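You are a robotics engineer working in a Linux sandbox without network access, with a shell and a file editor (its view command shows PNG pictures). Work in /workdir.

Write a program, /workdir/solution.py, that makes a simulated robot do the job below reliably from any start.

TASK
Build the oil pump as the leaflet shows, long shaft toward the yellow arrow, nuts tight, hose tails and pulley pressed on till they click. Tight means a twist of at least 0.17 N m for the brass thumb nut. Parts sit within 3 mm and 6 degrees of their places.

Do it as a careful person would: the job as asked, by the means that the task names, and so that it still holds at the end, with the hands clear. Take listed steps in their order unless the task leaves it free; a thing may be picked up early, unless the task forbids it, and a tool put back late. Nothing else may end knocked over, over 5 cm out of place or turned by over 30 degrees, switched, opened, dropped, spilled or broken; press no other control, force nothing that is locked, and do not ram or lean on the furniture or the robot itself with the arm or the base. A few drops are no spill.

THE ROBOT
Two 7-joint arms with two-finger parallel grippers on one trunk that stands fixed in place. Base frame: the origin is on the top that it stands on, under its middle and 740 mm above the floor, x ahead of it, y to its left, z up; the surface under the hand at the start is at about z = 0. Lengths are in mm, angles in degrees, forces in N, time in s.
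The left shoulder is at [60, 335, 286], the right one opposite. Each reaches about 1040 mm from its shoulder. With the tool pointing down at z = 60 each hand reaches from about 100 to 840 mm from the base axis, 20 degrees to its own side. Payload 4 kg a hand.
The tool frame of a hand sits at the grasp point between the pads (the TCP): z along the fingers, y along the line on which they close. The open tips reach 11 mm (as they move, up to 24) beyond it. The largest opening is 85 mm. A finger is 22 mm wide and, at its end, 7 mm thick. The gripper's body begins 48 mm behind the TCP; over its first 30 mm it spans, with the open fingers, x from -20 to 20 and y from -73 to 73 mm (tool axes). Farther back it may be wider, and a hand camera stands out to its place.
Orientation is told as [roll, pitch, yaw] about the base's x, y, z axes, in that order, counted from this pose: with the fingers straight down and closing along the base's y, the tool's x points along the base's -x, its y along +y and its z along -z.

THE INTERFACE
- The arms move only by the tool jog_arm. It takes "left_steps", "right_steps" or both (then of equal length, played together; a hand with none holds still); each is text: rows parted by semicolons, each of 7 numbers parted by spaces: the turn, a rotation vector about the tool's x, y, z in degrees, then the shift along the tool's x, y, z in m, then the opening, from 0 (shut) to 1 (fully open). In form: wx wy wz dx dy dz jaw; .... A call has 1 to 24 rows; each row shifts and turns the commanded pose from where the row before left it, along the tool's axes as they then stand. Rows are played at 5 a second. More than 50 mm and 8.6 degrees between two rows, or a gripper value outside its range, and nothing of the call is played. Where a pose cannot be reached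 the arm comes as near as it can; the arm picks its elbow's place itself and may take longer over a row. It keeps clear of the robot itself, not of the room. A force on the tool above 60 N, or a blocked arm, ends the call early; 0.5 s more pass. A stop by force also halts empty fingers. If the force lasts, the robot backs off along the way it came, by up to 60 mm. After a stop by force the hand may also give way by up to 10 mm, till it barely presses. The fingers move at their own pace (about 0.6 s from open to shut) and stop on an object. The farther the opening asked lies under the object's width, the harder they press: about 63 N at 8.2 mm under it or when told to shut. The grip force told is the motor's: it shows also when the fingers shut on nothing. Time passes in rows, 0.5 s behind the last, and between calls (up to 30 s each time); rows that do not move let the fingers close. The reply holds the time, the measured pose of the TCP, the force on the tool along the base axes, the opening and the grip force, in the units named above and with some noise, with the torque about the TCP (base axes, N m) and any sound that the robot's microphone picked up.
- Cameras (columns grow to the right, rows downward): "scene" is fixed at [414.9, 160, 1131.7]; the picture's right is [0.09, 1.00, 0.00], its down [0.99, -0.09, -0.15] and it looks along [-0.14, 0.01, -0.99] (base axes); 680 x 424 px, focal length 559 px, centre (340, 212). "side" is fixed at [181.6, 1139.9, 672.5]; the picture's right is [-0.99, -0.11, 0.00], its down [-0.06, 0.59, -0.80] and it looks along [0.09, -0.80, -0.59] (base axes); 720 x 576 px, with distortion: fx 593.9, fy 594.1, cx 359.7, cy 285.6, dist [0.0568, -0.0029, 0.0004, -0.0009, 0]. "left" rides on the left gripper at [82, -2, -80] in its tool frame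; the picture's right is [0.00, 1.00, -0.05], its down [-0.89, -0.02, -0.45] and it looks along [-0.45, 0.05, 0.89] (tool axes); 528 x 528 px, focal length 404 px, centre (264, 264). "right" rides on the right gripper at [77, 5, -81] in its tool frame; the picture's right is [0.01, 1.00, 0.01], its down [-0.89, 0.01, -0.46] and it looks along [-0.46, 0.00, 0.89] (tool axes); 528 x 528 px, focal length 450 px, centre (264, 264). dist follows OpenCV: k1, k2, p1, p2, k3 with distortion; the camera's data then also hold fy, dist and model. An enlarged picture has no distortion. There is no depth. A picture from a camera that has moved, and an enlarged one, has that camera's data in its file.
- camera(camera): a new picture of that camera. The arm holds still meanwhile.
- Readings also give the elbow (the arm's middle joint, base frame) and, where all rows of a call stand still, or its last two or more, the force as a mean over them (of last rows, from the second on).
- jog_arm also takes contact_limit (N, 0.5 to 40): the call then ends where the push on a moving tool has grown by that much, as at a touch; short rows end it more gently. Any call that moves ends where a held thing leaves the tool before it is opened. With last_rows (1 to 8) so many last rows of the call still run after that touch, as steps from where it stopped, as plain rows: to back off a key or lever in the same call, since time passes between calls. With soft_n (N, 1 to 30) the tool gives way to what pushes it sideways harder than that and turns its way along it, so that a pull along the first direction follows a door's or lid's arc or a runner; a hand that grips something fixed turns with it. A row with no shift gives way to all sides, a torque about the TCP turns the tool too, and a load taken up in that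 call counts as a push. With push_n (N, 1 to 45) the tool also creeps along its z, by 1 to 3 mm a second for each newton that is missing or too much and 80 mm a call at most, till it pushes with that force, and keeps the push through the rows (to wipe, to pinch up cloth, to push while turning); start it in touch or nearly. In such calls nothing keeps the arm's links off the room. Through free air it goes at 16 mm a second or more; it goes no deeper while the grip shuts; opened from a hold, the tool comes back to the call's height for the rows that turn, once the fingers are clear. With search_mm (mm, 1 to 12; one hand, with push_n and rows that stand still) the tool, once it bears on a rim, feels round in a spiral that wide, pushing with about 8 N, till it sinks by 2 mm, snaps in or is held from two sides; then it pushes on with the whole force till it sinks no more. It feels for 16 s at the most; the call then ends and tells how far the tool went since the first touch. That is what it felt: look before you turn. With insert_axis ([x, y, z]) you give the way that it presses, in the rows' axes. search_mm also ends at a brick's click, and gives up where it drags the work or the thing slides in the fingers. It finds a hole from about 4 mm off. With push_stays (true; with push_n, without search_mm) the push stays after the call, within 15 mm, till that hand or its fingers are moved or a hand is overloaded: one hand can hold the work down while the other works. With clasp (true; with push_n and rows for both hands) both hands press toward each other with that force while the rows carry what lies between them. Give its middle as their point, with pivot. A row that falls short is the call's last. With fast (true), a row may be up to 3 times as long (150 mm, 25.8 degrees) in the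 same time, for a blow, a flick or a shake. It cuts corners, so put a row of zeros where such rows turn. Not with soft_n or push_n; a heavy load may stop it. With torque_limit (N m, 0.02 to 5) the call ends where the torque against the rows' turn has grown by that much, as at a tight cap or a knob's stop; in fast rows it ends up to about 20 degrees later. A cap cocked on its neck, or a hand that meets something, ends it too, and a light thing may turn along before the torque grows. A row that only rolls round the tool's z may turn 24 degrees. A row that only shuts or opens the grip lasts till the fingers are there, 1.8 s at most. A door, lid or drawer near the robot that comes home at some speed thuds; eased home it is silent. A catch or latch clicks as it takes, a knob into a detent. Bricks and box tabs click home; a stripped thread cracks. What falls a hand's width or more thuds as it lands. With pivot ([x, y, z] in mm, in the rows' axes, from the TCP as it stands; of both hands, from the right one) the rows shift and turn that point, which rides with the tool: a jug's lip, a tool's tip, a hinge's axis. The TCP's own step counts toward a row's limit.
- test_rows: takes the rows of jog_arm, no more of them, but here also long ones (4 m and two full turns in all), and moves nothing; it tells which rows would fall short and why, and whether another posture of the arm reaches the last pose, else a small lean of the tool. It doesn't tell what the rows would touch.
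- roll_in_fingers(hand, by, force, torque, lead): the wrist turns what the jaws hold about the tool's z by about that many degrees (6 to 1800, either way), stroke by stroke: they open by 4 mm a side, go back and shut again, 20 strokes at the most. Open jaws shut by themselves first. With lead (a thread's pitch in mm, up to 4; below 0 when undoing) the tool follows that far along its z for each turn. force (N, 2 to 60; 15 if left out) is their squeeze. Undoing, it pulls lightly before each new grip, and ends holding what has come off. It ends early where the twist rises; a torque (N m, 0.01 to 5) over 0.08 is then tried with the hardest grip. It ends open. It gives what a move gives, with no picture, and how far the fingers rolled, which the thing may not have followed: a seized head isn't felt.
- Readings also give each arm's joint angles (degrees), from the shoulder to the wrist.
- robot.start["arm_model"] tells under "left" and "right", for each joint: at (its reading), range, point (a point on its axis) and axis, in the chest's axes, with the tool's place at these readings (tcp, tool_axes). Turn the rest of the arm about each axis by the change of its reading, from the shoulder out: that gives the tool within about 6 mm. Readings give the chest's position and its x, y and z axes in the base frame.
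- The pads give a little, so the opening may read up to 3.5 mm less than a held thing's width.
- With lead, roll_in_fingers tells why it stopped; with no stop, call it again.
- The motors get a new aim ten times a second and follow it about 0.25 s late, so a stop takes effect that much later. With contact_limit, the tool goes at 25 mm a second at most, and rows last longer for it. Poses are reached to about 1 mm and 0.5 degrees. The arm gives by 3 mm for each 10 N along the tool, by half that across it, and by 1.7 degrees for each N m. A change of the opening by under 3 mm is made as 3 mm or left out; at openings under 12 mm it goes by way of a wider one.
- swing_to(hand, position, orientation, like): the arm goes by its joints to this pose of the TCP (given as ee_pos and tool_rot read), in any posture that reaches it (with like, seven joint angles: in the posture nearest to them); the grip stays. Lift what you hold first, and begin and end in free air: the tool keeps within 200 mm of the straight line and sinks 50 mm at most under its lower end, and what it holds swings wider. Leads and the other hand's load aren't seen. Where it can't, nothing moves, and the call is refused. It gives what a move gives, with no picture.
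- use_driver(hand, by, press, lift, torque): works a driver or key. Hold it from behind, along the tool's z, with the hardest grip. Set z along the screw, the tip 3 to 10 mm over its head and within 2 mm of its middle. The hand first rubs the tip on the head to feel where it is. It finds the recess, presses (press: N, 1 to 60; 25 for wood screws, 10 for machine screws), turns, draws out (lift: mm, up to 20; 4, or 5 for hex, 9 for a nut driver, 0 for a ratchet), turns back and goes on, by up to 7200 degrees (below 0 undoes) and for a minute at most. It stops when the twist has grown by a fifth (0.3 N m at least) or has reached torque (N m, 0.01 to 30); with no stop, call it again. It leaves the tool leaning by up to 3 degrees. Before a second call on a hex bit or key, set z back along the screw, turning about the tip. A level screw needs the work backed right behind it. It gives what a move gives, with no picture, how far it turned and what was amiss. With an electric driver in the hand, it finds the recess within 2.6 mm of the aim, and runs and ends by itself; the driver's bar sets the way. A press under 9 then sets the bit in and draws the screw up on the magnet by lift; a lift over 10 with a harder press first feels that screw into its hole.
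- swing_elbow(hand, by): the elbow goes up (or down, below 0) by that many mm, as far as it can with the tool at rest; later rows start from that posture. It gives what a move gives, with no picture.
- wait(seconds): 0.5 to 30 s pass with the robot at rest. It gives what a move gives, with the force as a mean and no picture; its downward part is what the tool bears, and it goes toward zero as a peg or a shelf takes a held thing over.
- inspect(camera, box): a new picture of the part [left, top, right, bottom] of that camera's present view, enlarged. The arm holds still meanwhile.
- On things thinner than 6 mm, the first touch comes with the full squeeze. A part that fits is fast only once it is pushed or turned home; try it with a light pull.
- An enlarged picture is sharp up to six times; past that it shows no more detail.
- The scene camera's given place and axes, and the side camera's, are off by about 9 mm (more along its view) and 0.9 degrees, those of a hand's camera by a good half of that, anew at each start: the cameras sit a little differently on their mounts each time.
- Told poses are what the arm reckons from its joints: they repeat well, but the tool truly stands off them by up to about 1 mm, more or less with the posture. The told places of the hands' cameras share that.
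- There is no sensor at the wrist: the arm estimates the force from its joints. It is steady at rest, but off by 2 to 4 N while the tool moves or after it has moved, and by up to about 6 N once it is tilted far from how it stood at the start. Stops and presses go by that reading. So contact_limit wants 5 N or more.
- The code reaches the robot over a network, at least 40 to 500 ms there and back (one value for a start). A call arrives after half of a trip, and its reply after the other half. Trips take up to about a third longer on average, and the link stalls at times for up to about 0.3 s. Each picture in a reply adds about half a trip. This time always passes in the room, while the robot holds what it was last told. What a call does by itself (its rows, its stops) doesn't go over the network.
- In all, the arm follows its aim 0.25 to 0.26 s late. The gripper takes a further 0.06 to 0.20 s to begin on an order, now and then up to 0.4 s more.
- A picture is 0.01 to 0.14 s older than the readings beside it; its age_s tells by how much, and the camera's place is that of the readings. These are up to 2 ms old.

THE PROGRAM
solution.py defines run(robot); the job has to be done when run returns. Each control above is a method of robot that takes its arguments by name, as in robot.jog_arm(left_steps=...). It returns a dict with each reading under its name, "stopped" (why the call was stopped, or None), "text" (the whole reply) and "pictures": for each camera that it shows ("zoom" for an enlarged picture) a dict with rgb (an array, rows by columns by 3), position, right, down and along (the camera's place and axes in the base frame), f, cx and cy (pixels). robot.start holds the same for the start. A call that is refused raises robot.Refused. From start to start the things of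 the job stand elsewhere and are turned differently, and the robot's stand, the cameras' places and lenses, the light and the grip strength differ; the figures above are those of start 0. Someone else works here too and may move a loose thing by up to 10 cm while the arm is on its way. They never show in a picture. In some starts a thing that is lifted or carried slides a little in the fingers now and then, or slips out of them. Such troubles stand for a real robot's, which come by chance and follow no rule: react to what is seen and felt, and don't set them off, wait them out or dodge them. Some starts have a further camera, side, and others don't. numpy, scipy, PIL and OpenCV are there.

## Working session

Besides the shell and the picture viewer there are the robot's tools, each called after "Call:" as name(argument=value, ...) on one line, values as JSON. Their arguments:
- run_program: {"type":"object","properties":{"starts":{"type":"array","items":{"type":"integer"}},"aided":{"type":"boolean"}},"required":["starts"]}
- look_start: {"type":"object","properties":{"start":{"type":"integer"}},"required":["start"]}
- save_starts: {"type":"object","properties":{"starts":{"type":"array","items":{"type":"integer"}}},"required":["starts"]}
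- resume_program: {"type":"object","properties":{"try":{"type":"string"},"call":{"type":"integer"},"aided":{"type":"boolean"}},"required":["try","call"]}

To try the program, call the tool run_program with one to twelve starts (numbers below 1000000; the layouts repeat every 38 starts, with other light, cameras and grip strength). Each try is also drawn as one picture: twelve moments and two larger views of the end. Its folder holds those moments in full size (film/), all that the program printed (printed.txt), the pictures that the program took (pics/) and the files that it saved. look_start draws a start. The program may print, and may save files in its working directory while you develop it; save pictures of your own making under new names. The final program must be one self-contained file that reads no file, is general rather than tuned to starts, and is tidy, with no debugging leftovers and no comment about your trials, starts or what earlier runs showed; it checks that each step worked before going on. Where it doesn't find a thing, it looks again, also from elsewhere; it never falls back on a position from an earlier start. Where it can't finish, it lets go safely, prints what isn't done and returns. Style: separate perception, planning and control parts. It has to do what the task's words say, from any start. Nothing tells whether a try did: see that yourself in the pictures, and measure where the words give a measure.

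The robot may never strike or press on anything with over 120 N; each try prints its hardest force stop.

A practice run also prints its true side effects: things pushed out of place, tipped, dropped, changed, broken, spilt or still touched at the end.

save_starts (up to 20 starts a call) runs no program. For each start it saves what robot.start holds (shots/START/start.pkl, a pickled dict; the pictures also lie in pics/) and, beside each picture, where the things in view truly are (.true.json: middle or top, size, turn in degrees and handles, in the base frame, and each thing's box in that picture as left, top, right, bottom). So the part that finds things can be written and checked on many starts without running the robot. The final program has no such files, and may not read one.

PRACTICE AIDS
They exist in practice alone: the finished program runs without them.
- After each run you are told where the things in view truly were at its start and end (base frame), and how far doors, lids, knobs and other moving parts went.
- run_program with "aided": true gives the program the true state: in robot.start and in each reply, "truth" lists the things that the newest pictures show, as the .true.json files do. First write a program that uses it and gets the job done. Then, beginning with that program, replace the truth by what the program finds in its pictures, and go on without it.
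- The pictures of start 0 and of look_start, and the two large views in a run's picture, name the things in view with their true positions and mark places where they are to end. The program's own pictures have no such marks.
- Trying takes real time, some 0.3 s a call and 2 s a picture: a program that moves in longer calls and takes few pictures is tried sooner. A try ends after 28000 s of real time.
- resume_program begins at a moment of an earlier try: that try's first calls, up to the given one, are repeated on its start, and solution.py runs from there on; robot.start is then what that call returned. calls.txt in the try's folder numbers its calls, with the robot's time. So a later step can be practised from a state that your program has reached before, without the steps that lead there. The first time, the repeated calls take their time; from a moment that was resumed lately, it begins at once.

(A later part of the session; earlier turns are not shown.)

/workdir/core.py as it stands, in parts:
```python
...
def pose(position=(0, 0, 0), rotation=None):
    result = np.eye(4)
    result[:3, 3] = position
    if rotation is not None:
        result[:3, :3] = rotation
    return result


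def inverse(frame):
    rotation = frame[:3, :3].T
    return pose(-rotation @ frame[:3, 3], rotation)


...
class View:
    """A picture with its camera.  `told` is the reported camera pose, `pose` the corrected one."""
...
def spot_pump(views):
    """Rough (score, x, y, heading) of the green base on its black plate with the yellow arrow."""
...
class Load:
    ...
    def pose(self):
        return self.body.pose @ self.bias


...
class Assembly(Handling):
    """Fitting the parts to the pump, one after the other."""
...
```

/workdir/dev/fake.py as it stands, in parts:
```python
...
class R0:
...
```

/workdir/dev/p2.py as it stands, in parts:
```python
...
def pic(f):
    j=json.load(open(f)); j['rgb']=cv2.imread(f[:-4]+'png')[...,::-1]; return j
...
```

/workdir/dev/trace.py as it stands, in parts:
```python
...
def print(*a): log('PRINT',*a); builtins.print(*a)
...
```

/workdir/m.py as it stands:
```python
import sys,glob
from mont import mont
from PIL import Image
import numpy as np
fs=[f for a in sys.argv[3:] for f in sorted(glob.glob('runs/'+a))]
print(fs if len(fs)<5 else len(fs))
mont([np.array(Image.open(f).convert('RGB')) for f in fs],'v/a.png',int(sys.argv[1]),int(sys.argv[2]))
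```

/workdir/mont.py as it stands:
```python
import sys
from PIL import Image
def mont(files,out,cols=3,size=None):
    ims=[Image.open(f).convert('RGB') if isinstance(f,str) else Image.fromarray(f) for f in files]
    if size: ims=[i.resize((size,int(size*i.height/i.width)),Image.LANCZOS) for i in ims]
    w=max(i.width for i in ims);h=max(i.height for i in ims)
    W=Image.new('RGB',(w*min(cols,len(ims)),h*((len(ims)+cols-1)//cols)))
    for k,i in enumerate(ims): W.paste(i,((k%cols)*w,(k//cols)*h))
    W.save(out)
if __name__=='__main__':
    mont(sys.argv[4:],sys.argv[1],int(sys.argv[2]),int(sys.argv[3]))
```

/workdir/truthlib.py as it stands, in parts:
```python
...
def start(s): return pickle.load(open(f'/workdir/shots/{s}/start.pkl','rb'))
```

```bash
cd /workdir; set -f; python3 m.py 4 480 '042_start2128/film/*'; set +f; cat dev/p1.py; cat dev/p2.py; cat dev/p5.py
```

```text
12
import json,glob,cv2,numpy as np,sys,re
d='/workdir/runs/%s/'%sys.argv[1]; a,b=float(sys.argv[2]),float(sys.argv[3])
fs=sorted([f for f in glob.glob(d+'pics/*.json') if 'true' not in f],key=lambda f:int(f.split('/')[-1].split('_')[0]))
fs=[f for f in fs if not f.split('/')[-1].startswith('000')]
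C=[l.split() for l in open(d+'calls.txt') if re.search('inspect|camera',l)]
print(len(fs),len(C))
skip=set()
for i,c in enumerate(C):
    if c[3]=='camera': skip|={i-1,i-2,i-3,i-4}
for i,(f,c) in enumerate(zip(fs,C)):
    if a<=float(c[1])<=b and i not in skip:
        j=json.load(open(f)); p=np.array(j['position']); al=np.array(j['along'])
        print(c[0],c[1],f.split('/')[-1][:-5],p.round().astype(int),'->',(p-al*p[2]/al[2])[:2].round().astype(int))
# rebuild the relief of an unlogged run from its pictures
from fake import *
import json,re
def pic(f):
    j=json.load(open(f)); j['rgb']=cv2.imread(f[:-4]+'png')[...,::-1]; return j
def watches(run):
    fs=sorted([f for f in glob.glob(f'/workdir/runs/{run}/pics/*.json')],key=lambda f:int(f.split('/')[-1].split('_')[0]))
    fs=[f for f in fs if not f.split('/')[-1].startswith('000')]
    for i,f in enumerate(fs):
        if 'zoom' not in f: yield int(f.split('/')[-1].split('_')[0]),f[:-5].split('_')[-1],(lambda i=i,f=f:stitched(View(pic(f)),[View(pic(g)) for g in fs[i-4:i]]))
def tool_of(arm,run,name): return View(pic(f'/workdir/runs/{run}/pics/{name}.json')).pose@inverse(arm.mount)
def place(arm,tool): arm.pose=arm.aim=tool; arm.joints=arm.kinematics.posture(tool)
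def rebuild(run,s,pump,upto,each=None):
    c=Assembly(R0(s))
    for a in c.arms.values(): a.move=lambda *x:None; a.look=lambda a=a:a.lens; a.rest=lambda:None
    c.find_pump(c.robot.start['pictures']); sc=c.scene; sc.pump=pump
    if each: each(c,0,None)
    for a in c.arms.values(): a.pump_pose=pump.pose
    for n,h,mk in watches(run):
        if n>upto: break
        v=mk(); a=c.arms[h]; place(a,v.pose@inverse(a.mount)); a.look_sharply=lambda:v
        o=c.other(a); o.joints=np.zeros(7)
        if n>400: sc.fitted={(k,p):pose((*p,PARTS[k].home)) for k in ('bush','dowel','case','long gear','short gear','cover') for p in PARTS[k].places}
        c.watch(a)
        if each: each(c,n,v)
    return c
def show(sc,paths=()):
    im=cv2.applyColorMap((sc.relief.height/2).astype(np.uint8),cv2.COLORMAP_JET); im[sc.relief.bare]=(200,200,200)
    im=cv2.resize(im,None,fx=4,fy=4,interpolation=cv2.INTER_NEAREST)
    for P in paths:
        for p in P: cv2.circle(im,(int((p[1]+1105)*.4),int((p[0]+255)*.4)),2,(0,0,0),-1)
    return im[::-1,::-1]
if __name__=='__main__':
    run='035_start2044'; ims=[]
    def each(c,n,v):
        H=c.scene.relief; print(n,[int(H.height[H.grid.index(np.array([x,-230,0]))]) for x in range(480,720,20)])
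    c=rebuild(run,2044,Body('base',pose((303.5,13,24.3),turn(Z*91)),.975),700,each); sc=c.scene; a=c.arms['right']
    pickle.dump((sc.relief.height,sc.relief.bench),open('/tmp/r2044.pkl','wb'))
    place(a,shifted(tool_of(a,run,'706_zoom'),25*Z)); a.jaw=0; goal=tool_of(a,run,'709_zoom')
    r=plan_route(sc,a,goal,sc.bench+100); print(r.height,r.tuck,r.crowding,r.cost,'at start',sc.crowding(a.kinematics,a.joints))
    path=transit(a.kinematics,a.joints,a.pose,goal,r.height,r.tuck)
    print([(t[:3,3].round().astype(int).tolist(),round(sc.crowding(a.kinematics,a.kinematics.posture(t)))) for t in path])
    cv2.imwrite('/workdir/v/a.png',show(sc,[[t[:3,3] for t in path]]))
# how near the exact hand came to the TRUE leaflet in logged runs
from p4 import *
def leaflet(s):
    T=[t for t in things(s) if 'leaflet' in t['name']]
    if not T: return None
    t=T[0]; w,d,h=t['size']; sh=Shape(10.)
    lo=rectangle(w/2,d/2,-h/2); hi=rectangle(w/2,1,h/2)+(0,d/2-1,0)
    sh.solid(lo,hi); sh.loop(lo); sh.loop(hi)
    for a,b in zip(lo,hi): sh.line(a,b)
    return Body('leaflet',pose(t['centre'],turn(Z*t['yaw'])),shape=sh)
def true_room(L,t,op):
    h=gripper(t,op)
    if L.distance(t[:3,3][None])[0]>260: return 99
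    return max(L.distance(h.world(h.shape.surface)).min(),min(0,0)-99) if True else 0
if __name__=='__main__':
  for d in sorted(sum([glob.glob(f'/workdir/runs/{a}_*') for a in sys.argv[1:]],[])):
    run=d.split('/')[-1]; S=sorted(glob.glob(d+'/s[0-9]*.pkl'),key=num); L=leaflet(int(run.split('start')[1]))
    if not S or L is None: continue
    rel={}; eps=[]; last={}
    for n,name,k,r in calls(run):
        if name not in('jog_arm','swing_to'): continue
        h=k.get('hand') or ('left' if 'left_steps' in k else 'right'); T=[tool(r,h)]
        if name=='jog_arm' and h in last and not r['stopped']:
            t=last[h]
            for w in k[h+'_steps'].split(';'):
                x=np.array(w.split(),float); t=t@pose(x[3:6]*1000,turn(x[:3])); T.append(t)
        last[h]=T[0]
        m,t=min(((true_room(L,t,r[h+'_opening']),t) for t in T),key=rating)
        if m<22:
            f=[f for f in S if num(f)<=n] or S[:1]
            if f[-1] not in rel:
                s=pickle.load(open(f[-1],'rb')); R=Relief(np.zeros(3)); R.height=s['height'].astype(float)
                rel[f[-1]]=(R,B(s['pump']).world((0,0,-BASE_HEIGHT))[2])
            R,z=rel[f[-1]]; P=gripper(pose(),r[h+'_opening']).shape.surface
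            if eps and n-eps[-1][1]<8: e=eps[-1]; e[1]=n
            else: e=[n,n,99,0,None,f[-1].split('_')[-1][:4]]; eps.append(e)
            if m<e[2]: e[2]=round(float(m)); e[3]=round(float(R.room(apply(t,P)-Z*z).min())); e[4]=P[L.distance(apply(t,P)).argmin()].round().astype(int).tolist()
    print(run,eps,flush=True)
```

View /workdir/v/a.png

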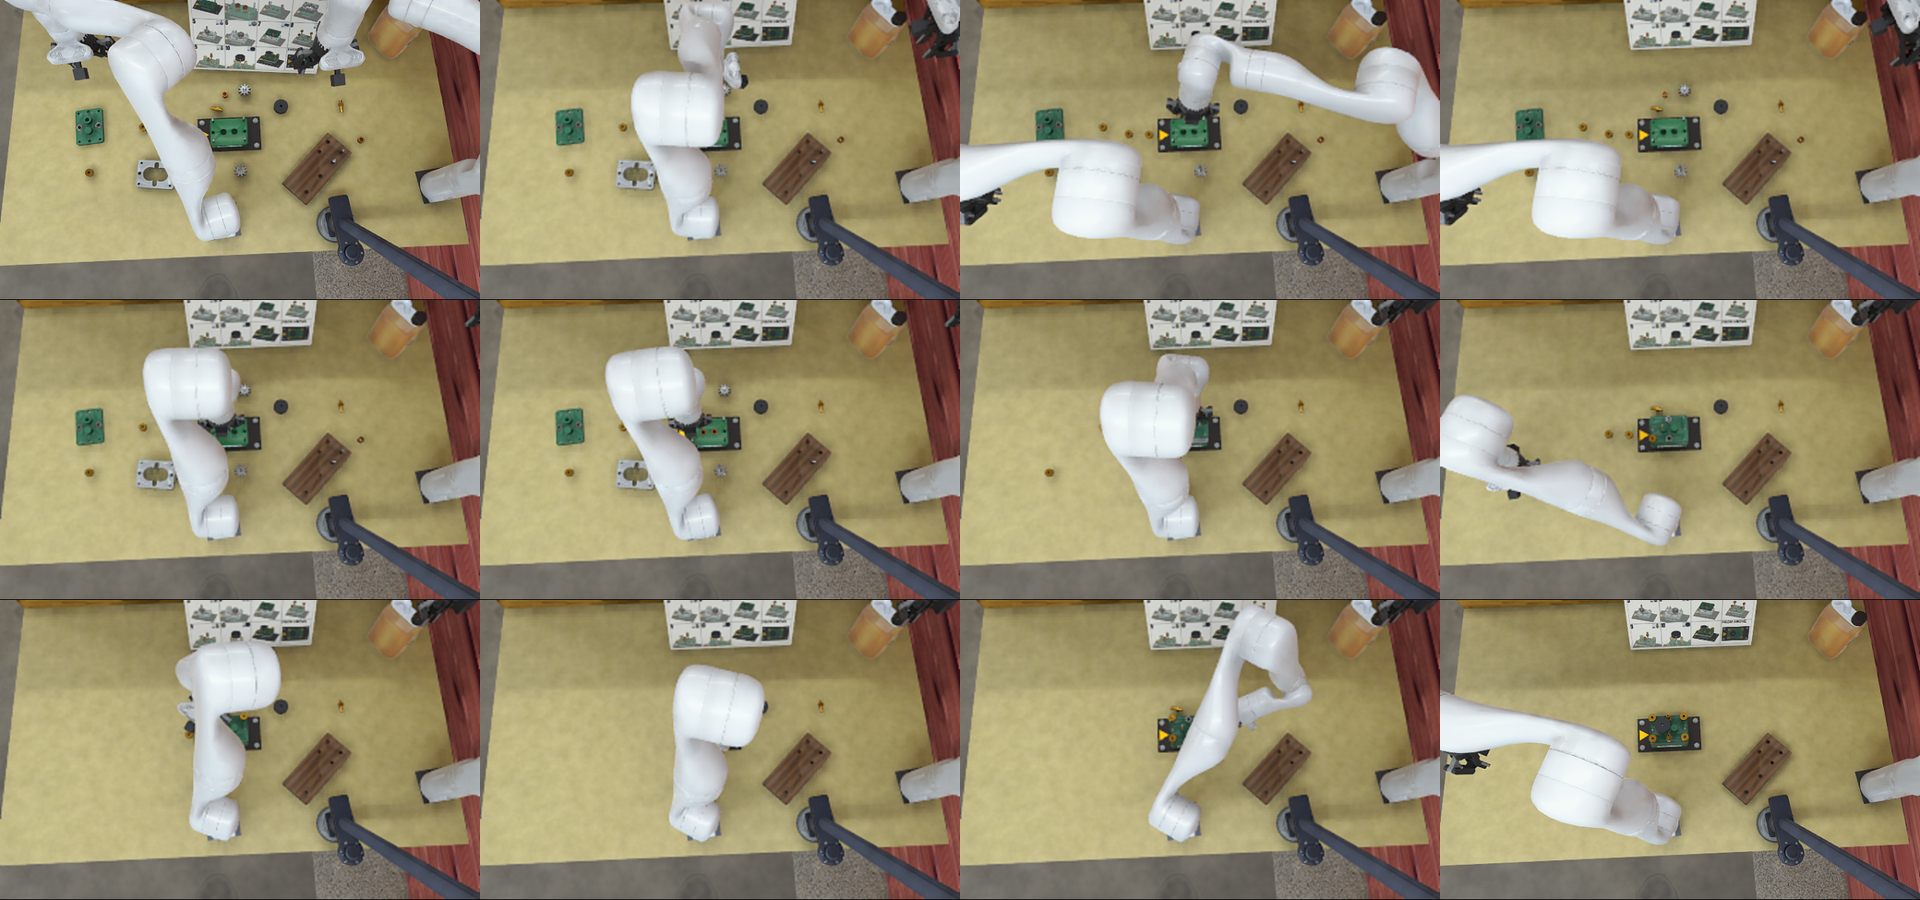

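```bash
cd /workdir && cat src/70_cell.py; sed -n 1,215p src/50_plan.py
```

```text
class Workcell:
    """Both arms and what they know of the bench: moving about, and looking for things."""

    def __init__(self, robot):
        self.robot = robot
        self.arms = {hand: Arm(robot, hand) for hand in HANDS}
        self.scene = None
        self.last_used = None

    @property
    def ready_arms(self):
        return [arm for arm in self.arms.values() if arm.pump_pose is not None]

    def other(self, arm):
        return next(other for other in self.arms.values() if other is not arm)

    def go(self, arm, goal, above_bench=150.0):
        """Brings a hand to a pose in free air, after the other arm has made way."""
        scene, idle = self.scene, self.other(arm)
        route = plan_route(scene, arm, goal, scene.bench + above_bench)
        if idle is self.last_used or arm_gap(swept_spheres(idle.kinematics, [idle.joints]), route.spheres) < 50:
            retreat = plan_parking(scene, idle, route.spheres)
            if arm_gap(retreat.spheres, swept_spheres(arm.kinematics, [arm.joints])) < 25:
                arm.travel(plan_parking(scene, arm, retreat.spheres))
                route = plan_route(scene, arm, goal, scene.bench + above_bench)
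                retreat = plan_parking(scene, idle, route.spheres)
            idle.travel(retreat)
        self.last_used = arm
        if arm.pump_pose is not None:
            scene.anchor(arm.pump_pose)
        if not arm.travel(route):
            arm.shunned.append(goal)
            raise Setback(f"the {arm.hand} hand did not get where it was sent")

    def without_robot(self, view, arm=None, margin=8):
        """The view with the arms, and the fingers of the hand that took it, marked as of no use."""
        for each in self.arms.values():
            centres, radii = each.spheres()
            view.hide_spheres(centres[:UPPER_ARM + 3] if each is arm else centres, radii + margin)
        if arm:
            view.usable &= ~view.cover([arm.fingers()], margin / 2)
        return view

    def get_ready(self):
        """Finds the pump's base and lets each hand measure it."""
        pictures = self.robot.start["pictures"]
        for attempt in range(3):
            if not self.ready_arms:
                if attempt:
                    pictures = {name: self.robot.camera(camera=name)["pictures"][name] for name in pictures}
                self.find_pump(pictures)
            for arm in sorted(self.arms.values(), key=lambda arm: gap(arm.pose, self.scene.pump.pose)[0]):
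                if arm not in self.ready_arms:
                    with contextlib.suppress(Setback):
                        self.calibrate(arm, 105 - 25 * attempt)
        if not self.ready_arms:
            raise Setback("the pump's base could not be measured")

    def find_pump(self, pictures):
        views = {name: self.without_robot(View(picture), self.arms.get(name), 12) for name, picture in pictures.items()}
        evidence = [View(picture) for picture in pictures.values()]
        score, x, y, yaw = spot_pump(evidence)
        for arm, swing in itertools.product(self.arms.values(), (1, -2)):
            if score > 0.14:
                break
            rotation = turn(X * (-25 if arm.hand == "left" else 25) * swing) @ arm.pose[:3, :3]
            arm.move(pose(arm.pose[:3, 3], rotation))
            evidence.append(arm.look())
            score, x, y, yaw = spot_pump(evidence)
        if score == 0:
            raise Setback("the pump's base was not found")
        shoulders = [arm.kinematics.shoulder for arm in self.arms.values()]
        self.scene = scene = Scene(Body("base", pose((x, y, 28), turn(Z * yaw)), 0.96), shoulders)
        for name in sorted(views, key=lambda name: (name in HANDS, name)):
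            bare, top = bare_bench(views[name], scene.relief.likely_bench(scene.bench))
            scene.relief.widen(views[name], top, scene.bench)
            scene.relief.carve(views[name], bare, scene.bench, 8 if name in HANDS else 20)
        scene.relief.lower([scene.pump.middle, 0 * X] + shoulders, (150, 130, 130, 130), (0, 0, 0, 0))
        for arm in self.arms.values():
            centres, radii = arm.spheres()
            scene.relief.lower(centres, radii + 20, centres[:, 2] - radii - 20)

    def calibrate(self, arm, spin):
        """Measures the base, by sight and touch, together with the seat of this hand's camera."""
        scene = self.scene
        left, middle, right = calibration_poses(scene, arm.kinematics, spin)
        arm.jaw, views, pad_views = 30.0, [], []
        for tool in sorted([left, right], key=arm.reluctance) + [middle]:
            self.go(arm, tool, 160)
            arm.grip(arm.jaw)
            views.append(self.without_robot(arm.look(scene.pump.middle, 90), arm))
            pads = Body("pads", arm.pose, shape=pads_shape(arm.opening))
            pad_views.append((arm.look(pads.middle, 32), pads))
        results = [(*calibrate(views, scene.pump, *pair, 15), pair) for pair in pad_views]
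        base, correction, pair = max(results, key=lambda result: result[0].score)
        if base.score < 0.5:
            raise Setback("the pump's base was not recognised")
        scene.pump, arm.correction, arm.jaw = base, correction, 8.0
        _, tool = plan_touch(scene, arm, base.world([(0, 24, 0), (0, -24, 0)]), arm.jaw)
        if tool is not None:
            self.go(arm, shifted(tool, 60 * Z), 100)
            arm.move(shifted(tool, 7 * Z), 20)
            if not arm.approach(shifted(tool, -8 * Z), 1.5, 6):
                arm.press(6, lambda: arm.pose[2, 3] < tool[2, 3] - 8)
                felt = base.at(shifted(base.pose, Z * (arm.pose[2, 3] - tool[2, 3])))
                result = calibrate(views, felt, *pair, 0.01)
                if result[0].score > base.score - 0.15:
                    scene.pump, arm.correction = result
            arm.rise(60)
        arm.pump_pose = scene.pump.pose

    def watch(self, arm):
        """Takes a sharp view from where the hand is, and brings the scene up to date with it."""
        scene = self.scene
        arm.rest()
        view = self.without_robot(arm.look_sharply(), arm, 4)
        bare, top = bare_bench(view, scene.relief.likely_bench(scene.bench))
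        if bare.any():
            Finder(view, bare, scene).update()
        known = view.cover([scene.pump] + scene.loose, 12) & view.usable
        if not scene.fitted:
            scene.relief.widen(view, top, scene.bench)
        joined = ndimage.binary_propagation(top, mask=bare)      # a translucent can looks like a piece of bench
        scene.relief.carve(view, joined | known, scene.bench, 2)
        return view

    def search(self, centre, spread, kinds, most_views):
        """Looks over the bench, first near a centre, until all parts of these kinds are known."""
        scene, grid = self.scene, self.scene.relief.grid
        points = grid.points(scene.bench)
        away = np.linalg.norm((points - centre)[..., :2], axis=-1)
        interest = np.exp(-away / spread) + 0.01 * np.exp(-away / 500)
        for count in range(most_views):
            if all(map(scene.knows_all, kinds)):
                break
            low = morph(scene.relief.height < 100, cv2.MORPH_DILATE, 3)
            weights = interest * np.where(low, 1.0, 0.1) * morph(scene.relief.bench, cv2.MORPH_DILATE, 8)
            target = points[np.unravel_index(ndimage.gaussian_filter(weights, 10).argmax(), grid.shape)]
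            options, distance = [], min(490, 280 + spread + 60 * count)
            for arm in self.ready_arms:
                cost, route = plan_vantage(scene, arm, target, distance, points[::3, ::3].reshape(-1, 3),
                                           weights[::3, ::3].ravel())
                options.append((cost - 8 * (arm is self.last_used), arm, route))
            cost, arm, route = min(options, key=rating)
            interest[np.linalg.norm(points - target, axis=-1) < 130] *= 0.4
            if cost < 100:
                arm.jaw = WIDEST
                arm.shunned.append(route.goal)
                with contextlib.suppress(Setback):
                    self.go(arm, route.goal, LOOK_OUT)
                view = self.watch(arm)
                view.usable = morph(view.usable, cv2.MORPH_ERODE, 25)
                interest[view.shows(view.project(points), 60) & (unit(view.eye - points)[..., 2] > 0.65)] *= 0.08


class Scene:
    """What is known of the bench: the pump as built so far, the loose parts and the rest."""

    def __init__(self, pump, shoulders):
        self.pump = pump
        self.mast = mast()
        self.fixed = self.mast + [column(shoulder) for shoulder in shoulders]
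        self.relief = Relief(pump.middle)
        self.loose = []
        self.upset = set()    # kinds of which one may have fallen over
        self.doubts = []      # places where a part was expected and not got
        self.fitted = {}      # (kind, place): pose in the pump's nominal frame

    @property
    def bench(self):
        return self.pump.world((0, 0, -BASE_HEIGHT))[2]

    def anchor(self, frame):
        """Puts the pump at this pose, and what lies on the bench at the height that goes with it."""
        for body in self.loose:
            body.pose = shifted(body.pose, Z * (frame[2, 3] - self.pump.pose[2, 3]))
        self.pump = self.pump.at(frame)

    def bodies(self, but=None):
        return [body for body in [self.pump] + self.fixed + self.loose if body is not but]

    def seat(self, kind, place, height=None, yaw=0.0):
        """A part at its place in the pump, seated or with its underside at another nominal height."""
        height = PARTS[kind].home if height is None else height
        rotation = self.pump.pose[:3, :3] @ turn(Z * yaw)
        return Body(kind, pose(self.pump.world((*place, height)), rotation), self.pump.scale)

    def built(self):
        return [self.seat(kind, place, yaw=heading(frame[:, 0])) for (kind, place), frame in self.fitted.items()]

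    def lacks(self, kind):
        """How many things of a kind are still about on the bench."""
        return 1 if kind == "block" else sum((kind, place) not in self.fitted for place in PARTS[kind].places)

    def any_upset(self, kinds):
        return not self.upset.isdisjoint(kinds)

    def doubted(self, body):
        """How much speaks against a part being where it was seen: vain tries there, and a place at the bench's edge."""
        tries = sum(np.linalg.norm(body.middle - place) < 15 for place in self.doubts)
        return tries + 3 * (self.relief.inland(body.middle) < 45)

    def knows_all(self, kind):
        return sum(body.kind == kind and self.doubted(body) < 2 for body in self.loose) >= self.lacks(kind)

    def ground_along(self, view, pixel):
        """Where a small thing seen at this pixel rests: on the pump, another large thing or the bench."""
        carriers = [self.pump] + [body for body in self.loose if body.reach > 60]
        for height in (COVER_TOP + BASE_HEIGHT, CASE_TOP + BASE_HEIGHT, BASE_HEIGHT,
                       CASE_TOP, BLOCK_HEIGHT, COVER_TOP - CASE_TOP, PLATE_HEIGHT):
            z = self.bench + height * self.pump.scale
            probes = view.at_height(pixel, z + 10) - np.outer((11, 8.5), Z)
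            if any(under < 0 < over for under, over in (body.distance(probes) for body in carriers)):
                return view.at_height(pixel, z)
        return view.at_height(pixel, self.bench)

    def yaw_of(self, body):
        return heading(body.pose[:, 0]) - heading(self.pump.pose[:, 0])

    def build_in(self, kind, place, body):
        self.fitted[kind, place] = pose((*place, PARTS[kind].home), turn(Z * self.yaw_of(body)))
        shape = base_shape()
        for (name, _), frame in self.fitted.items():
            shape.include(SHAPES[name], frame)
        self.pump = Body("base", self.pump.pose, self.pump.scale, shape=shape)

    def clearance(self, tool, opening, but=None, enough=12.0):
        """The room round the hand at this pose, up to `enough`."""
        hand = gripper(tool, opening)
        points = hand.world(hand.shape.surface)
        spare = np.where(hand.shape.surface[:, 2] < -40, 0, enough + 2)
        room = min(enough, (points[:, 2] - self.bench + spare).min())
        for body in self.bodies(but):
            if room > 0 and hand.distance(body.middle[None])[0] < body.reach + room:
                room = min(room, hand.clearance(body))
        return room

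    def room(self, points):
        """Each point's distance from the leaflet, the mast, the walls and the like."""
        foot, pole = (body.distance(points) for body in self.mast)
        return np.min([self.relief.room(points - Z * self.bench), foot + 25, pole], 0)

    def crowding(self, kinematics, joints, berth=15):
        """By how many mm an arm in this posture lacks room."""
        centres, radii = kinematics.spheres(joints)
        lack = radii + berth - self.room(centres)
        return max(0.0, lack[UPPER_ARM:].max(), lack[COLUMN:UPPER_ARM].max() / 4)

    def squeeze(self, tool):
        """By how many mm the hand's body lacks room beside what is tall; this depends on how it is turned."""
        return max(0.0, 25 - self.relief.room(apply(tool, hand_body()) - Z * self.bench).min())


def arm_gap(spheres, other_spheres):
    (centres, radii), (other_centres, other_radii) = spheres, other_spheres
    return (np.linalg.norm(centres[:, None] - other_centres, axis=-1) - radii[:, None] - other_radii).min()


@dataclass
class Route:
    goal: np.ndarray
    height: float
    tuck: float
    spheres: tuple            # what the arm sweeps on the way
    crowding: float           # the most that it meets there
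    cost: float


def plan_route(scene, arm, goal, lowest):
    """The lowest route to a goal that passes over the parts and keeps clear of what is tall."""
    kinematics, load = arm.kinematics, arm.load.body.skin[::5] if arm.load else np.zeros((1, 3))
    carried = np.vstack([gripper(pose(), arm.jaw).skin, load])
    path = transit(kinematics, arm.joints, arm.pose, goal, lowest)
    hang = max(-(carried @ tool[2, :3]).min() for tool in path)
    lowest = max(lowest, max(body.skin[:, 2].max() for body in [scene.pump] + scene.loose) + 15 + hang)
    chosen = None
    for rise, tuck in itertools.product(range(0, 301, 75), (0.0, 0.5, 0.9)):
        cost = rise / 15 + 8 * tuck
        if chosen is None or cost < chosen.cost and (rise == 0 or lowest + rise < 480):
            path = transit(kinematics, arm.joints, arm.pose, goal, lowest + rise, tuck)
            postures = [kinematics.posture(tool) for tool in path]
            lacks = np.array([(scene.crowding(kinematics, joints), 1.5 * scene.squeeze(tool),
                               25 - scene.room(apply(tool, load)).min(), 170 - kinematics.trespass(tool),
                               8 * kinematics.overbend(joints)) for tool, joints in zip(path, postures)])
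            cost += (np.maximum(lacks, 0) ** 2).sum() / 60
            if chosen is None or cost < chosen.cost:
                chosen = Route(goal, lowest + rise, tuck, swept_spheres(kinematics, postures), lacks[:, 0].max(), cost)
    return chosen


def swept_spheres(kinematics, postures):
    spheres = [kinematics.spheres(joints) for joints in postures]
    return (np.vstack([centres[COLUMN:] for centres, _ in spheres]),
            np.concatenate([radii[COLUMN:] for _, radii in spheres]))


def best_route(scene, arm, options, lowest):
    """(cost, route) to the best of some (cost, tool pose), cheapest first.  A crowded way there adds to the cost."""
    chosen, allowed = (np.inf, None), max(25.0, scene.crowding(arm.kinematics, arm.joints) + 5)
    for cost, tool in itertools.islice(options, 10):
        if cost >= chosen[0]:
            break
        route = plan_route(scene, arm, tool, lowest)
        chosen = min(chosen, (cost + max(0.0, route.crowding - allowed) ** 2 / 4, route), key=rating)
    return chosen


def plan_parking(scene, arm, busy):
    """A route for an idle arm to a place that is clear of the room, of the pump and of the spheres `busy`.

    Where there is no such place low down, the arm rears up, with its hand tilted outward.
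    """
    kinematics, stances = arm.kinematics, ((230, 370, 0), (300, 370, 0), (380, 370, 0), (430, 540, 20), (380, 700, 40))

    def option(azimuth, spin, radius, height, tilt):
        place = kinematics.shoulder * (1, 1, 0) + level(azimuth) * radius + Z * height
        tool = pose(place, turn(level(azimuth - 90) * tilt) @ turn(Z * (azimuth + 180 + spin)) @ TOOL_DOWN)
        joints = kinematics.posture(tool)
        room = arm_gap(swept_spheres(kinematics, [joints]), busy)
        away = np.linalg.norm((place - scene.pump.middle)[:2])
        return (scene.crowding(kinematics, joints, 35) ** 2 + 6 * max(0.0, 60 - room) - 0.15 * min(room, 250)
                - 0.05 * min(away, 400) - 0.03 * min(kinematics.trespass(tool), 800)
                + abs(joints - arm.joints).max() / 15 + 1.5 * tilt, tool)

    options = [min((option(azimuth, spin, *stance) for spin in (-80, 0, 80) for stance in stances), key=rating)
               for azimuth in np.arange(-60, 136, 15) * np.sign(kinematics.shoulder[1])]
    return best_route(scene, arm, sorted(options, key=rating), scene.bench + 225)[1]


def plan_vantage(scene, arm, target, distance, points, weights):
    """(cost, route) to the arm's best place for seeing weighted points round a target."""
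    options = []
    for lean, yaw in itertools.product(leans(20, 38), range(0, 360, 30)):
        rotation = lean @ turn(Z * yaw) @ TOOL_DOWN
        lens = arm.lens.seen_from(pose(target - distance * rotation[:, 2], rotation @ turn(X * -6)))
        tool = lens.pose @ inverse(arm.mount)
        joints = arm.kinematics.posture(tool)
        crowding = scene.crowding(arm.kinematics, joints)
        if arm.kinematics.margin(joints) >= 3 and tool[2, 3] >= scene.bench + 150 and crowding < 15:
            seen = (weights * unit(lens.eye - points)[:, 2] ** 2) @ lens.shows(lens.project(points), 35)
            options.append((arm.reluctance(tool) + angle_between(tool[:3, 2], -Z) / 20 + 3 * crowding
                            + trespass_cost(arm.kinematics, tool) - 100 * seen / weights.sum(), tool))
    roomy = ((cost, tool) for cost, tool in sorted(options, key=rating) if scene.clearance(tool, WIDEST, None, 40) > 39)
    return best_route(scene, arm, roomy, scene.bench + LOOK_OUT)


def calibration_poses(scene, kinematics, apart):
    """Tool poses that show the pump's base from three sides, so many degrees apart."""
    centre = scene.pump.pose[:3, 3]
    azimuth, poses = heading(centre - kinematics.shoulder), []
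    for spin, distance in ((-apart, 140), (0, 190), (apart, 140)):
        rotations = [turn(level(azimuth + 90) * lean) @ turn(Z * (azimuth + 180 + spin)) @ TOOL_DOWN
                     for lean in range(-40, 41, 5)]
        poses.append(min((pose(centre - distance * rotation[:, 2], rotation) for rotation in rotations),
                         key=lambda tool: reach_cost(kinematics, tool)
                         + scene.crowding(kinematics, kinematics.posture(tool))))
    return poses


def plan_touch(scene, arm, points, opening, loose=None):
    """(cost, tool pose) of the arm's best way to lay its fingertips on one of some points of the pump or a part."""
    tip, options = fingertip(opening), []
    for point, spin, lean in itertools.product(points, range(0, 360, 30), range(-40, 41, 10)):
        rotation = turn(Z * (heading(point - arm.kinematics.shoulder) + spin)) @ TOOL_DOWN @ turn(Y * lean)
        corner = (-np.sign(rotation[2, 0].round(3)) * (PAD_HALF - PAD_CORNER), 0, tip - PAD_CORNER)
        tool = pose(point + PAD_CORNER * Z - rotation @ corner, rotation)
        options.append((reach_cost(arm.kinematics, tool) + arm.reluctance(tool) + abs(lean) / 2, tool))
    chosen = (np.inf, None)
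    for cost, tool in sorted(options, key=rating):
        if cost + room_cost(9) >= chosen[0]:
```

Call:
save_starts(starts=[2128])

```text
shots/2128: start.pkl, pics/000_scene.true.json, pics/000_right.true.json, pics/000_left.true.json, pics/000_side.true.json
```

```bash
cd /workdir && head -45 runs/042_start2128/calls.txt | tr '\n' ';'; echo; python3 dev/p1.py 042_start2128 0 130; cat dev/fake.py; cat src/22_bench.py; cat src/45_path.py; grep -n "def spot_pump" -A48 src/30_detect.py
```

```text
1 5.0 s jog_arm;2 9.1 s jog_arm;3 12.1 s jog_arm;4 12.1 s camera;5 12.3 s camera;6 12.5 s camera;7 12.6 s camera;8 19.9 s jog_arm;9 20.9 s jog_arm;10 23.1 s jog_arm;11 23.9 s jog_arm;12 24.0 s inspect;13 24.2 s inspect;14 25.1 s jog_arm;15 33.8 s swing_to;16 35.0 s jog_arm;17 35.8 s jog_arm;18 35.9 s inspect;19 36.1 s inspect;20 39.2 s jog_arm;21 40.0 s jog_arm;22 40.1 s inspect;23 40.3 s inspect;24 44.1 s jog_arm;25 45.5 s jog_arm;26 47.6 s jog_arm;27 48.6 s jog_arm;28 49.5 s jog_arm;29 51.6 s jog_arm;30 53.3 s jog_arm;31 56.5 s swing_to;32 59.4 s swing_to;33 60.6 s jog_arm;34 64.4 s jog_arm;35 65.2 s jog_arm;36 65.3 s inspect;37 65.5 s inspect;38 66.4 s jog_arm;39 75.2 s swing_to;40 76.4 s jog_arm;41 77.2 s jog_arm;42 77.3 s inspect;43 77.5 s inspect;44 80.6 s jog_arm;45 81.4 s jog_arm;
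130 130
7 12.6 009_side [1128 -174 1049] -> [164 345]
12 24.0 015_zoom [405 331 240] -> [307 223]
13 24.2 016_zoom [405 331 240] -> [307 223]
18 35.9 023_zoom [357 173 242] -> [327 312]
19 36.1 024_zoom [357 173 242] -> [327 312]
22 40.1 028_zoom [433 234 288] -> [255 283]
23 40.3 029_zoom [433 234 288] -> [255 283]
36 65.3 046_zoom [255 289 248] -> [374 231]
37 65.5 047_zoom [255 289 248] -> [374 231]
42 77.3 053_zoom [396 240 249] -> [274 295]
43 77.5 054_zoom [396 240 249] -> [274 295]
46 81.5 058_zoom [335 297 307] -> [288 205]
47 81.7 059_zoom [335 297 307] -> [288 205]
64 104.8 079_right [330 270 490] -> [330 219]
71 118.0 087_right [ 50  19 490] -> [94 -6]
# kinematic stand-in: exercises planning code offline
import sys; sys.path.insert(0,'/workdir'); sys.path.insert(0,'/workdir/dev')
from tools import *
from truthlib import *
class R0:
    Refused=KeyError
    def __init__(s,n): s.start=start(n)
if __name__=='__main__':
  for n in range(38):
    t=time.time(); c=Workcell(R0(n))
    try: c.find_pump()
    except AttributeError: print(n,'needs look'); continue
    o=[]
    for a in c.arms.values():
        tp=touch_pose(c.scene,a.kinematics,8.)
        ps=calibration_poses(c.scene,a.kinematics)
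        o.append((None if tp is None else round(angle_between(tp[:3,2],-Z)),[(round(float(reach_cost(a.kinematics,p)),0),round(c.scene.crowding(a.kinematics,a.kinematics.posture(p)))) for p in ps]))
    print(n,c.scene.pump.pose[:2,3],o,round(time.time()-t,1))
def staged(s):
    c=Assembly(R0(s)); scene,V,T,D=load(s); c.scene=scene; scene.loose=T
    for v in V:
        bare,top=bare_bench(v,scene.relief.likely_bench(scene.bench)); scene.relief.widen(v,top,scene.bench); scene.relief.carve(v,bare|v.cover([scene.pump]+T,12)&v.usable,scene.bench,2)
    for a in c.arms.values(): a.pump_pose=scene.pump.pose
    c.search=lambda *a:None; c.V=V
    return c
def B(t): return Body(t[0],t[1],t[2],t[3])
def put_state(c,S):
    sc=c.scene=Scene(B(S['pump']),[a.kinematics.shoulder for a in c.arms.values()]) if c.scene is None else c.scene
    sc.pump=B(S['pump']); sc.loose=[B(t) for t in S['loose']]; sc.upset=set(S['upset']); sc.fitted={}
    for (k,p),f in S['fitted'].items(): sc.build_in(k,p,sc.seat(k,p,yaw=heading(f[:,0])))
def restore(run,n):
    """the job as it was at the last part begun at or before call n"""
    d=f'/workdir/runs/{run}/'; r=R0.__new__(R0); r.start=pickle.load(open(d+'start.pkl','rb')); c=Assembly(r)
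    f=[f for f in sorted(glob.glob(d+'s[0-9]*.pkl'),key=num) if num(f)<=n][-1]; S=pickle.load(open(f,'rb'))
    if 'centre' in S: c.scene=Scene(Body('base',S['centre'],.96),[a.kinematics.shoulder for a in c.arms.values()])
    else:
        for a in c.arms.values(): a.move=lambda *x:None; a.look=lambda a=a:a.lens
        c.find_pump(r.start['pictures'])
    put_state(c,S); c.scene.relief.height=S['height'].astype(float); c.scene.relief.bench=S['bench']
    for h,v in S['arms'].items(): vars(c.arms[h]).update(v); c.arms[h].aim=c.arms[h].pose
    c.last_used=c.arms[S['last']]; c.search=lambda *a:None
    return c
def num(f): return int(f.split('/')[-1][1:].split('_')[0])
def kept(run,tag): return [(num(f),pickle.load(open(f,'rb'))) for f in sorted(glob.glob(f'/workdir/runs/{run}/k*_{tag}.pkl'),key=num)]
def disc(radius):
    return cv2.getStructuringElement(cv2.MORPH_ELLIPSE, (2 * max(1, round(radius)) + 1,) * 2)


def morph(mask, operation, radius):
    return cv2.morphologyEx(mask.astype(np.uint8), operation, disc(radius)).astype(bool)


def depth_in(mask):
    """Each pixel's distance from the nearest one outside the mask."""
    return cv2.distanceTransform(mask.astype(np.uint8), cv2.DIST_L2, cv2.DIST_MASK_PRECISE)


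def tint(logs):
    """Red and blue against green, from the logarithms of a colour."""
    return logs[..., ::2] - logs[..., 1:2]


def bare_bench(view, likely):
    """Masks of the smooth, evenly coloured bench top: what looks like it, and what surely is.

    `likely` are points that mostly lie on it.
    """
    logs = np.log(cv2.GaussianBlur(view.rgb.astype(np.float32), (0, 0), 1.3) + 10)
    slope = np.sqrt(sum(cv2.Sobel(logs, cv2.CV_32F, *order, scale=1 / 8) ** 2 for order in ((1, 0), (0, 1))).sum(-1))
    pixels = view.project(likely)
    u, v = np.rint(pixels[view.shows(pixels)]).astype(int).T
    if len(u) < 120:
        return np.zeros_like(view.usable), np.zeros_like(view.usable)
    hue = tint(logs) - np.median(tint(logs[v, u]), axis=0)
    even = (slope < np.clip(3.5 * np.percentile(slope[v, u], 40), 0.025, 0.045)) & (np.linalg.norm(hue, axis=-1) < 0.24)
    labels, count = ndimage.label(morph(even & view.usable, cv2.MORPH_OPEN, 2))
    sure = np.bincount(labels[v, u], minlength=count + 1) > max(120, 0.25 * len(u))
    sure[0] = False
    area = np.bincount(labels.ravel()) / view.pixels_per_mm(likely[view.shows(pixels)].mean(0)) ** 2
    means = np.array([ndimage.mean(layer, labels, np.arange(count + 1))
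                      for layer in (hue[..., 0], hue[..., 1], logs[..., 1])])
    red, blue, light = means - means[:, [np.argmax(area * sure)]]
    alike = (abs(red + blue) < 0.045) & (red - blue < 0.12) & (blue - red < 0.06) & (area > 2500) & sure.any()
    alike &= np.where(area > 4e4, abs(light) < 0.7, (light > -0.35) & (light < 0.1))      # paper is lighter and bluer
    greyer = cv2.GaussianBlur(hue[..., 1] - hue[..., 0], (0, 0), 3) > 0.08
    return (sure | alike)[labels] & (labels > 0), sure[labels] & ~greyer


class Relief:
    """How high whatever stands on the bench can be at most: every line of sight to bare bench is free."""
    CELL = 10.0
    TOP = 500.0           # this high means a wall, or unknown
    TALLEST = 300.0       # of things that stand on the bench

    def __init__(self, centre):
        self.grid = Grid(self.CELL)
        self.height = np.full(self.grid.shape, self.TOP)
        self.from_pump = np.linalg.norm(self.grid.xy - centre[:2], axis=-1)
        self.bench = self.from_pump < 120
        self._room = None

    @property
    def bare(self):
        return self.bench & (self.height == 0)

    def inland(self, point):
        """How far a point lies inside the bench's outline."""
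        return depth_in(self.bench)[self.grid.index(point)] * self.CELL

    def likely_bench(self, z):
        return self.grid.points(z)[self.bare if self.bare.sum() > 500 else abs(self.from_pump - 180) < 60]

    def widen(self, view, top, z):
        """Takes a mask of the bench top into the bench's outline."""
        pixels = view.project(self.grid.points(z))
        seen = view.shows(pixels) & (sample(top.astype(np.float32), pixels) > 0.5)
        hull = cv2.convexHull(np.argwhere(self.bench | morph(seen, cv2.MORPH_ERODE, 2))[:, ::-1].astype(np.int32))
        self.bench = cv2.fillConvexPoly(np.zeros(self.grid.shape, np.uint8), hull, 1).astype(bool)

    def carve(self, view, free, z, doubt):
        """Lowers the relief to the lines of sight through the free pixels, less a rim of `doubt` mm."""
        density = view.f / np.linalg.norm(view.at_height(view.centre, z) - view.eye)
        free = morph(morph(free, cv2.MORPH_CLOSE, 15 * density), cv2.MORPH_ERODE, doubt * density)
        for height in np.arange(0, min(self.TOP, view.eye[2] - z - 20), self.CELL):
            cells = np.nonzero(self.height > height)
            pixels = view.project(np.column_stack([self.grid.xy[cells], np.full(len(cells[0]), z + height)]))
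            seen = view.shows(pixels)
            u, v = np.rint(pixels[seen]).astype(int).T
            seen[seen] = free[v, u]
            self.height[cells[0][seen], cells[1][seen]] = height
        enclosed = self.bench | ndimage.binary_closing(self.height == 0, disc(18))
        self.height[enclosed] = np.minimum(self.height[enclosed], self.TALLEST)
        self._room = None

    def lower(self, centres, radii, heights):
        for centre, radius, height in zip(centres, radii, heights):
            under = np.linalg.norm(self.grid.xy - centre[:2], axis=-1) < radius
            self.height[under] = np.minimum(self.height[under], max(height, 0))
        self._room = None

    def leaflet(self):
        """The height of the leaflet, found by its foot.  It leans back, so that lines of sight pass under it."""
        def beyond_foot(offsets, yaw):
            return (abs(offsets @ turn(Z * yaw)[:2, :2]) - (LEAFLET_DEPTH / 2, LEAFLET_WIDTH / 2)).max(-1)

        window, yaws = np.moveaxis(np.mgrid[-28:29, -28:29], 0, -1) * self.CELL, range(0, 180, 3)
        patterns = [np.where(beyond < 0, -1.0, beyond < 40) for beyond in (beyond_foot(window, yaw) for yaw in yaws)]
        bareness = np.where(self.bare, 1.0, -0.3 * self.bench).astype(np.float32)
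        matches = np.array([cv2.filter2D(bareness, -1, pattern) for pattern in patterns])
        best, *cell = np.unravel_index(matches.argmax(), matches.shape)
        middle, back = self.grid.xy[tuple(cell)], level(yaws[best])[:2]
        depth = (self.grid.xy - middle) @ back * np.sign(middle @ back) / LEAFLET_DEPTH + 0.5
        return LEAFLET_HEIGHT * depth * (beyond_foot(self.grid.xy - middle, yaws[best]) < 25) * ~self.bare

    def room(self, points):
        """The distance from each point to the relief; negative inside it."""
        if self._room is None:
            height = np.maximum(self.height, self.leaflet())
            solid = height[..., None] > np.arange(0, self.TOP, self.CELL) + self.CELL / 2
            outside, inside = (np.float32(ndimage.distance_transform_edt(mask)) for mask in (~solid, solid))
            self._room = (outside - np.minimum(inside, 6)) * self.CELL
        layers = np.clip(np.rint(points[..., 2] / self.CELL), 0, self._room.shape[2] - 1).astype(int)
        return self._room[(*self.grid.index(points), layers)]


ROW_MM, ROW_DEGREES = 46.0, 8.4
ROW_JOINT_DEGREES = 11.0  # a joint that has to turn faster lags, and the elbow strays
HOVER = 90.0              # how far behind a grasp the hand stops to look
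LOOK_OUT = 250.0          # the least height above the bench at which it travels while it searches


def straight(a, b, step=ROW_MM):
    """Poses from a (left out) to b, one for each row."""
    distance, angle = gap(a, b)
    count = max(1, int(np.ceil(max(distance / step, angle / ROW_DEGREES))))
    return [blend(a, b, k / count) for k in range(1, count + 1)]


def paced(poses):
    """Resamples a dense path into rows, with a short last one to settle on."""
    cost = np.cumsum([0] + [max(d / ROW_MM, a / ROW_DEGREES) + 1e-6
                            for d, a in map(gap, poses, poses[1:])])
    ease = min(0.3, cost[-1] / 2)
    marks = np.r_[np.linspace(0, cost[-1] - ease, int(np.ceil(cost[-1] - ease)) + 1)[1:], cost[-1]]
    places = np.interp(marks, cost, np.arange(len(poses)))
    steps = np.minimum(places.astype(int), len(poses) - 2)
    return [blend(poses[k], poses[k + 1], place - k) for k, place in zip(steps, places)]


def unhurried(kinematics, joints, start, path):
    """The path with those rows halved in which a joint would have to turn too fast."""
    turns = abs(np.diff([joints] + kinematics.follow(joints, path), axis=0)).max(1)
    return [blend(a, b, share) for a, b, most in zip([start] + path, path, turns)
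            for share in ((0.5, 1) if most > ROW_JOINT_DEGREES else (1,))]


def raised(tool, height):
    return shifted(tool, Z * max(0.0, height - tool[2, 3]))


def ascent(kinematics, tool, height):
    """A path up to a height: straight, as far as the arm reaches."""
    return [kinematics.within_reach(above) for above in straight(tool, raised(tool, height))]


def nearest_on(path, tool):
    between = [blend(a, b, share) for a, b in itertools.pairwise(path) for share in np.linspace(0, 1, 21)]
    return min(between, key=lambda other: np.hypot(*gap(other, tool)))


def bearing_down(kinematics, tool, lead):
    """The aim, so many mm lower, with which a tool presses straight down: the arm gives outward as well as up."""
    outward = (tool[:3, 3] - kinematics.shoulder) * (1, 1, 0)
    return shifted(tool, -lead * (Z + outward / max(1100.0, np.linalg.norm(outward) / 0.42)))


def transit(kinematics, joints, start, goal, height, tuck=0.0):
    """A path that rises to `height`, swings round the shoulder with the elbow up, and sinks onto the goal.

    Halfway it is drawn toward the shoulder by the share `tuck` of its reach beyond the folded arm's.
    """
    first, last = raised(start, height), raised(goal, height)
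    begin, end = kinematics.posture(first), kinematics.posture(last)
    begin = joints + wrap((flipped(begin) if begin[5] * joints[5] < 0 else begin) - joints)
    offsets = [inverse(kinematics.forward(q)[0]) @ p for q, p in ((begin, first), (end, last))]
    middle = []
    for share in np.linspace(0, 1, 3 + int(np.abs(end - begin).max() / 8)):
        tool = kinematics.forward(begin + share * (end - begin))[0] @ blend(*offsets, share)
        line = first[2, 3] + share * (last[2, 3] - first[2, 3])
        outward = (tool[:3, 3] - kinematics.shoulder) * (1, 1, 0)
        inward = tuck * np.sin(np.pi * share) * max(0.0, np.linalg.norm(outward) - 290)
        middle.append(kinematics.within_reach(shifted(raised(tool, line), -inward * unit(outward))))
    up, down = (ascent(kinematics, tool, height) for tool in (start, goal))
    return paced([start] + up + middle + down[::-1] + [goal])


def swing_stages(kinematics, joints, path, height):
    """Pairs of tool pose and posture along a path, so close that swings from one to the next stay near it."""
    tools = [kinematics.within_reach(raised(tool, height)) for tool in path]
    points = np.array([tool[:3, 3] for tool in tools])
    for count in range(1, 6):
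        stages = [tools[max(0, len(tools) * k // count - 1)] for k in range(1, count + 1)]
        evenly = np.linspace(joints, kinematics.posture(tools[-1]), count + 1)[1:]
        postures = [min(posture, flipped(posture), key=lambda option: np.linalg.norm(option - even))
                    for posture, even in zip(map(kinematics.posture, stages), evenly)]
        pairs = list(itertools.pairwise([joints] + postures))
        halfway = [kinematics.forward((a + b) / 2)[0][:3, 3] for a, b in pairs]
        strays = [np.linalg.norm(points - point, axis=1).min() for point in halfway[count > 1:]]
        if max(abs(a[0] - b[0]) for a, b in pairs) < 90 and max(*strays, height - halfway[0][2]) < 40:
            break
    return zip(stages, postures)
```

```bash
cd /workdir && export OMP_NUM_THREADS=1; grep -n "def spot_pump" -B32 -A42 core.py; cat > dev/p12.py <<'E'
from p2 import *
c=Assembly(R0(2128)); P=c.robot.start['pictures']
print('start',spot_pump([View(p) for p in P.values()]))
for n,p in P.items(): print(n,spot_pump([View(p)]), np.round(p['position']))
fs=sorted(glob.glob('/workdir/runs/042_start2128/pics/00[1-9]_*.json')); print(fs)
Q={f[:-5].split('_')[-1]:pic(f) for f in fs}
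print('later',spot_pump([View(p) for p in Q.values()]))
for h,a in c.arms.items(): print(h,a.pose[:3,3].round(),(View(Q[h]).pose@inverse(a.mount))[:3].round(2))
from mont import mont
mont([P[n]['rgb'] for n in P]+[np.ascontiguousarray(Q[n]['rgb']) for n in P],'/workdir/v/a.png',4,480)
E
cd dev && python3 p12.py
```

```text
699-    view.rgb = cv2.convertScaleAbs(total / weights)
700-    return view
701-
702-
703-class Grid:
704-    """Square cells over the part of the base plane that the arms can reach."""
705-
706-    def __init__(self, cell):
707-        self.cell = cell
708-        self.corner = np.array([-250.0, -1100.0])
709-        x, y = np.arange(-250, 1200, cell), np.arange(-1100, 1100, cell)
710-        self.xy = np.stack(np.meshgrid(x, y, indexing="ij"), -1).astype(float)
711-        self.shape = self.xy.shape[:2]
712-
713-    def points(self, z):
714-        return np.concatenate([self.xy, np.full(self.shape + (1,), float(z))], -1)
715-
716-    def index(self, points):
717-        cells = np.rint((np.asarray(points)[..., :2] - self.corner) / self.cell).astype(int)
718-        return np.clip(cells[..., 0], 0, self.shape[0] - 1), np.clip(cells[..., 1], 0, self.shape[1] - 1)
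719-
720-
721-def is_green(rgb):
722-    r, g, b = np.moveaxis(np.asarray(rgb, np.float32), -1, 0)
723-    return (g > 1.18 * r + 4) & (g > 0.92 * b)
724-
725-
726-def is_yellow(rgb):
727-    r, g, b = np.moveaxis(np.asarray(rgb, np.float32), -1, 0)
728-    return (r > 100) & (r > 0.9 * g) & (g > 0.62 * r) & (b < 0.56 * g)
729-
730-
731:def spot_pump(views):
732-    """Rough (score, x, y, heading) of the green base on its black plate with the yellow arrow."""
733-    grid = Grid(5.0)
734-    evidence = np.zeros(grid.shape + (3,), np.float32)
735-    for view in views:
736-        value = view.rgb.max(-1)
737-        dark = (value < 0.45 * np.median(value)) & (np.ptp(view.rgb, axis=-1) < 22)
738-        layers = ((is_green(view.rgb), 25), (dark, 2), (is_yellow(view.rgb), 2))
739-        for k, (mask, z) in enumerate(layers):
740-            pixels = view.project(grid.points(z))
741-            seen = sample(mask.astype(np.float32), pixels) * view.shows(pixels)
742-            evidence[..., k] = np.maximum(evidence[..., k], seen)
743-    span = np.arange(-26, 27) * grid.cell
744-    dx, dy = np.meshgrid(span, span, indexing="ij")
745-    found = (0.0, 0.0, 0.0, 0.0)
746-    for yaw in range(0, 360, 10):
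747-        c, s, _ = level(yaw)
748-        u, v = dx * c + dy * s, dy * c - dx * s
749-        block = (abs(u) < 58) & (abs(v) < 43)
750-        plate = (abs(u) < 100) & (abs(v) < 55) & (abs(u) > 62)
751-        arrow = np.hypot(u - 85, v) < 18
752-        score = np.ones(grid.shape, np.float32)
753-        for k, kernel in enumerate((block, plate & ~arrow, arrow)):
754-            score *= cv2.filter2D(evidence[..., k], -1, (kernel / kernel.sum()).astype(np.float32))
755-        cell = np.unravel_index(score.argmax(), score.shape)
756-        found = max(found, (float(score[cell]), *grid.xy[cell], float(yaw)))
757-    return found
758-
759-
760-def disc(radius):
761-    return cv2.getStructuringElement(cv2.MORPH_ELLIPSE, (2 * max(1, round(radius)) + 1,) * 2)
762-
763-
764-def morph(mask, operation, radius):
765-    return cv2.morphologyEx(mask.astype(np.uint8), operation, disc(radius)).astype(bool)
766-
767-
768-def depth_in(mask):
769-    """Each pixel's distance from the nearest one outside the mask."""
770-    return cv2.distanceTransform(mask.astype(np.uint8), cv2.DIST_L2, cv2.DIST_MASK_PRECISE)
771-
772-
773-def tint(logs):
start (0.49559396505355835, np.float64(865.0), np.float64(270.0), 150.0)
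scene (0.07343128323554993, np.float64(365.0), np.float64(255.0), 30.0) [   0.  285. 1120.]
right (0.0010974702890962362, np.float64(380.0), np.float64(215.0), 30.0) [300.  20. 375.]
left (0.0027944936882704496, np.float64(415.0), np.float64(615.0), 260.0) [407. 583. 355.]
side (0.11774841696023941, np.float64(330.0), np.float64(275.0), 90.0) [1128. -174. 1049.]
['/workdir/runs/042_start2128/pics/006_scene.json', '/workdir/runs/042_start2128/pics/007_right.json', '/workdir/runs/042_start2128/pics/008_left.json', '/workdir/runs/042_start2128/pics/009_side.json']
later (0.5155507326126099, np.float64(330.0), np.float64(265.0), 90.0)
left [491. 578. 276.] [[ -0.04   1.    -0.04 306.98]
 [  1.     0.04   0.02 384.43]
 [  0.02  -0.04  -1.   384.33]]
right [375.  26. 297.] [[ -0.79   0.42   0.45 735.74]
 [  0.6    0.7    0.4  237.94]
 [ -0.14   0.58  -0.8  199.5 ]]
```

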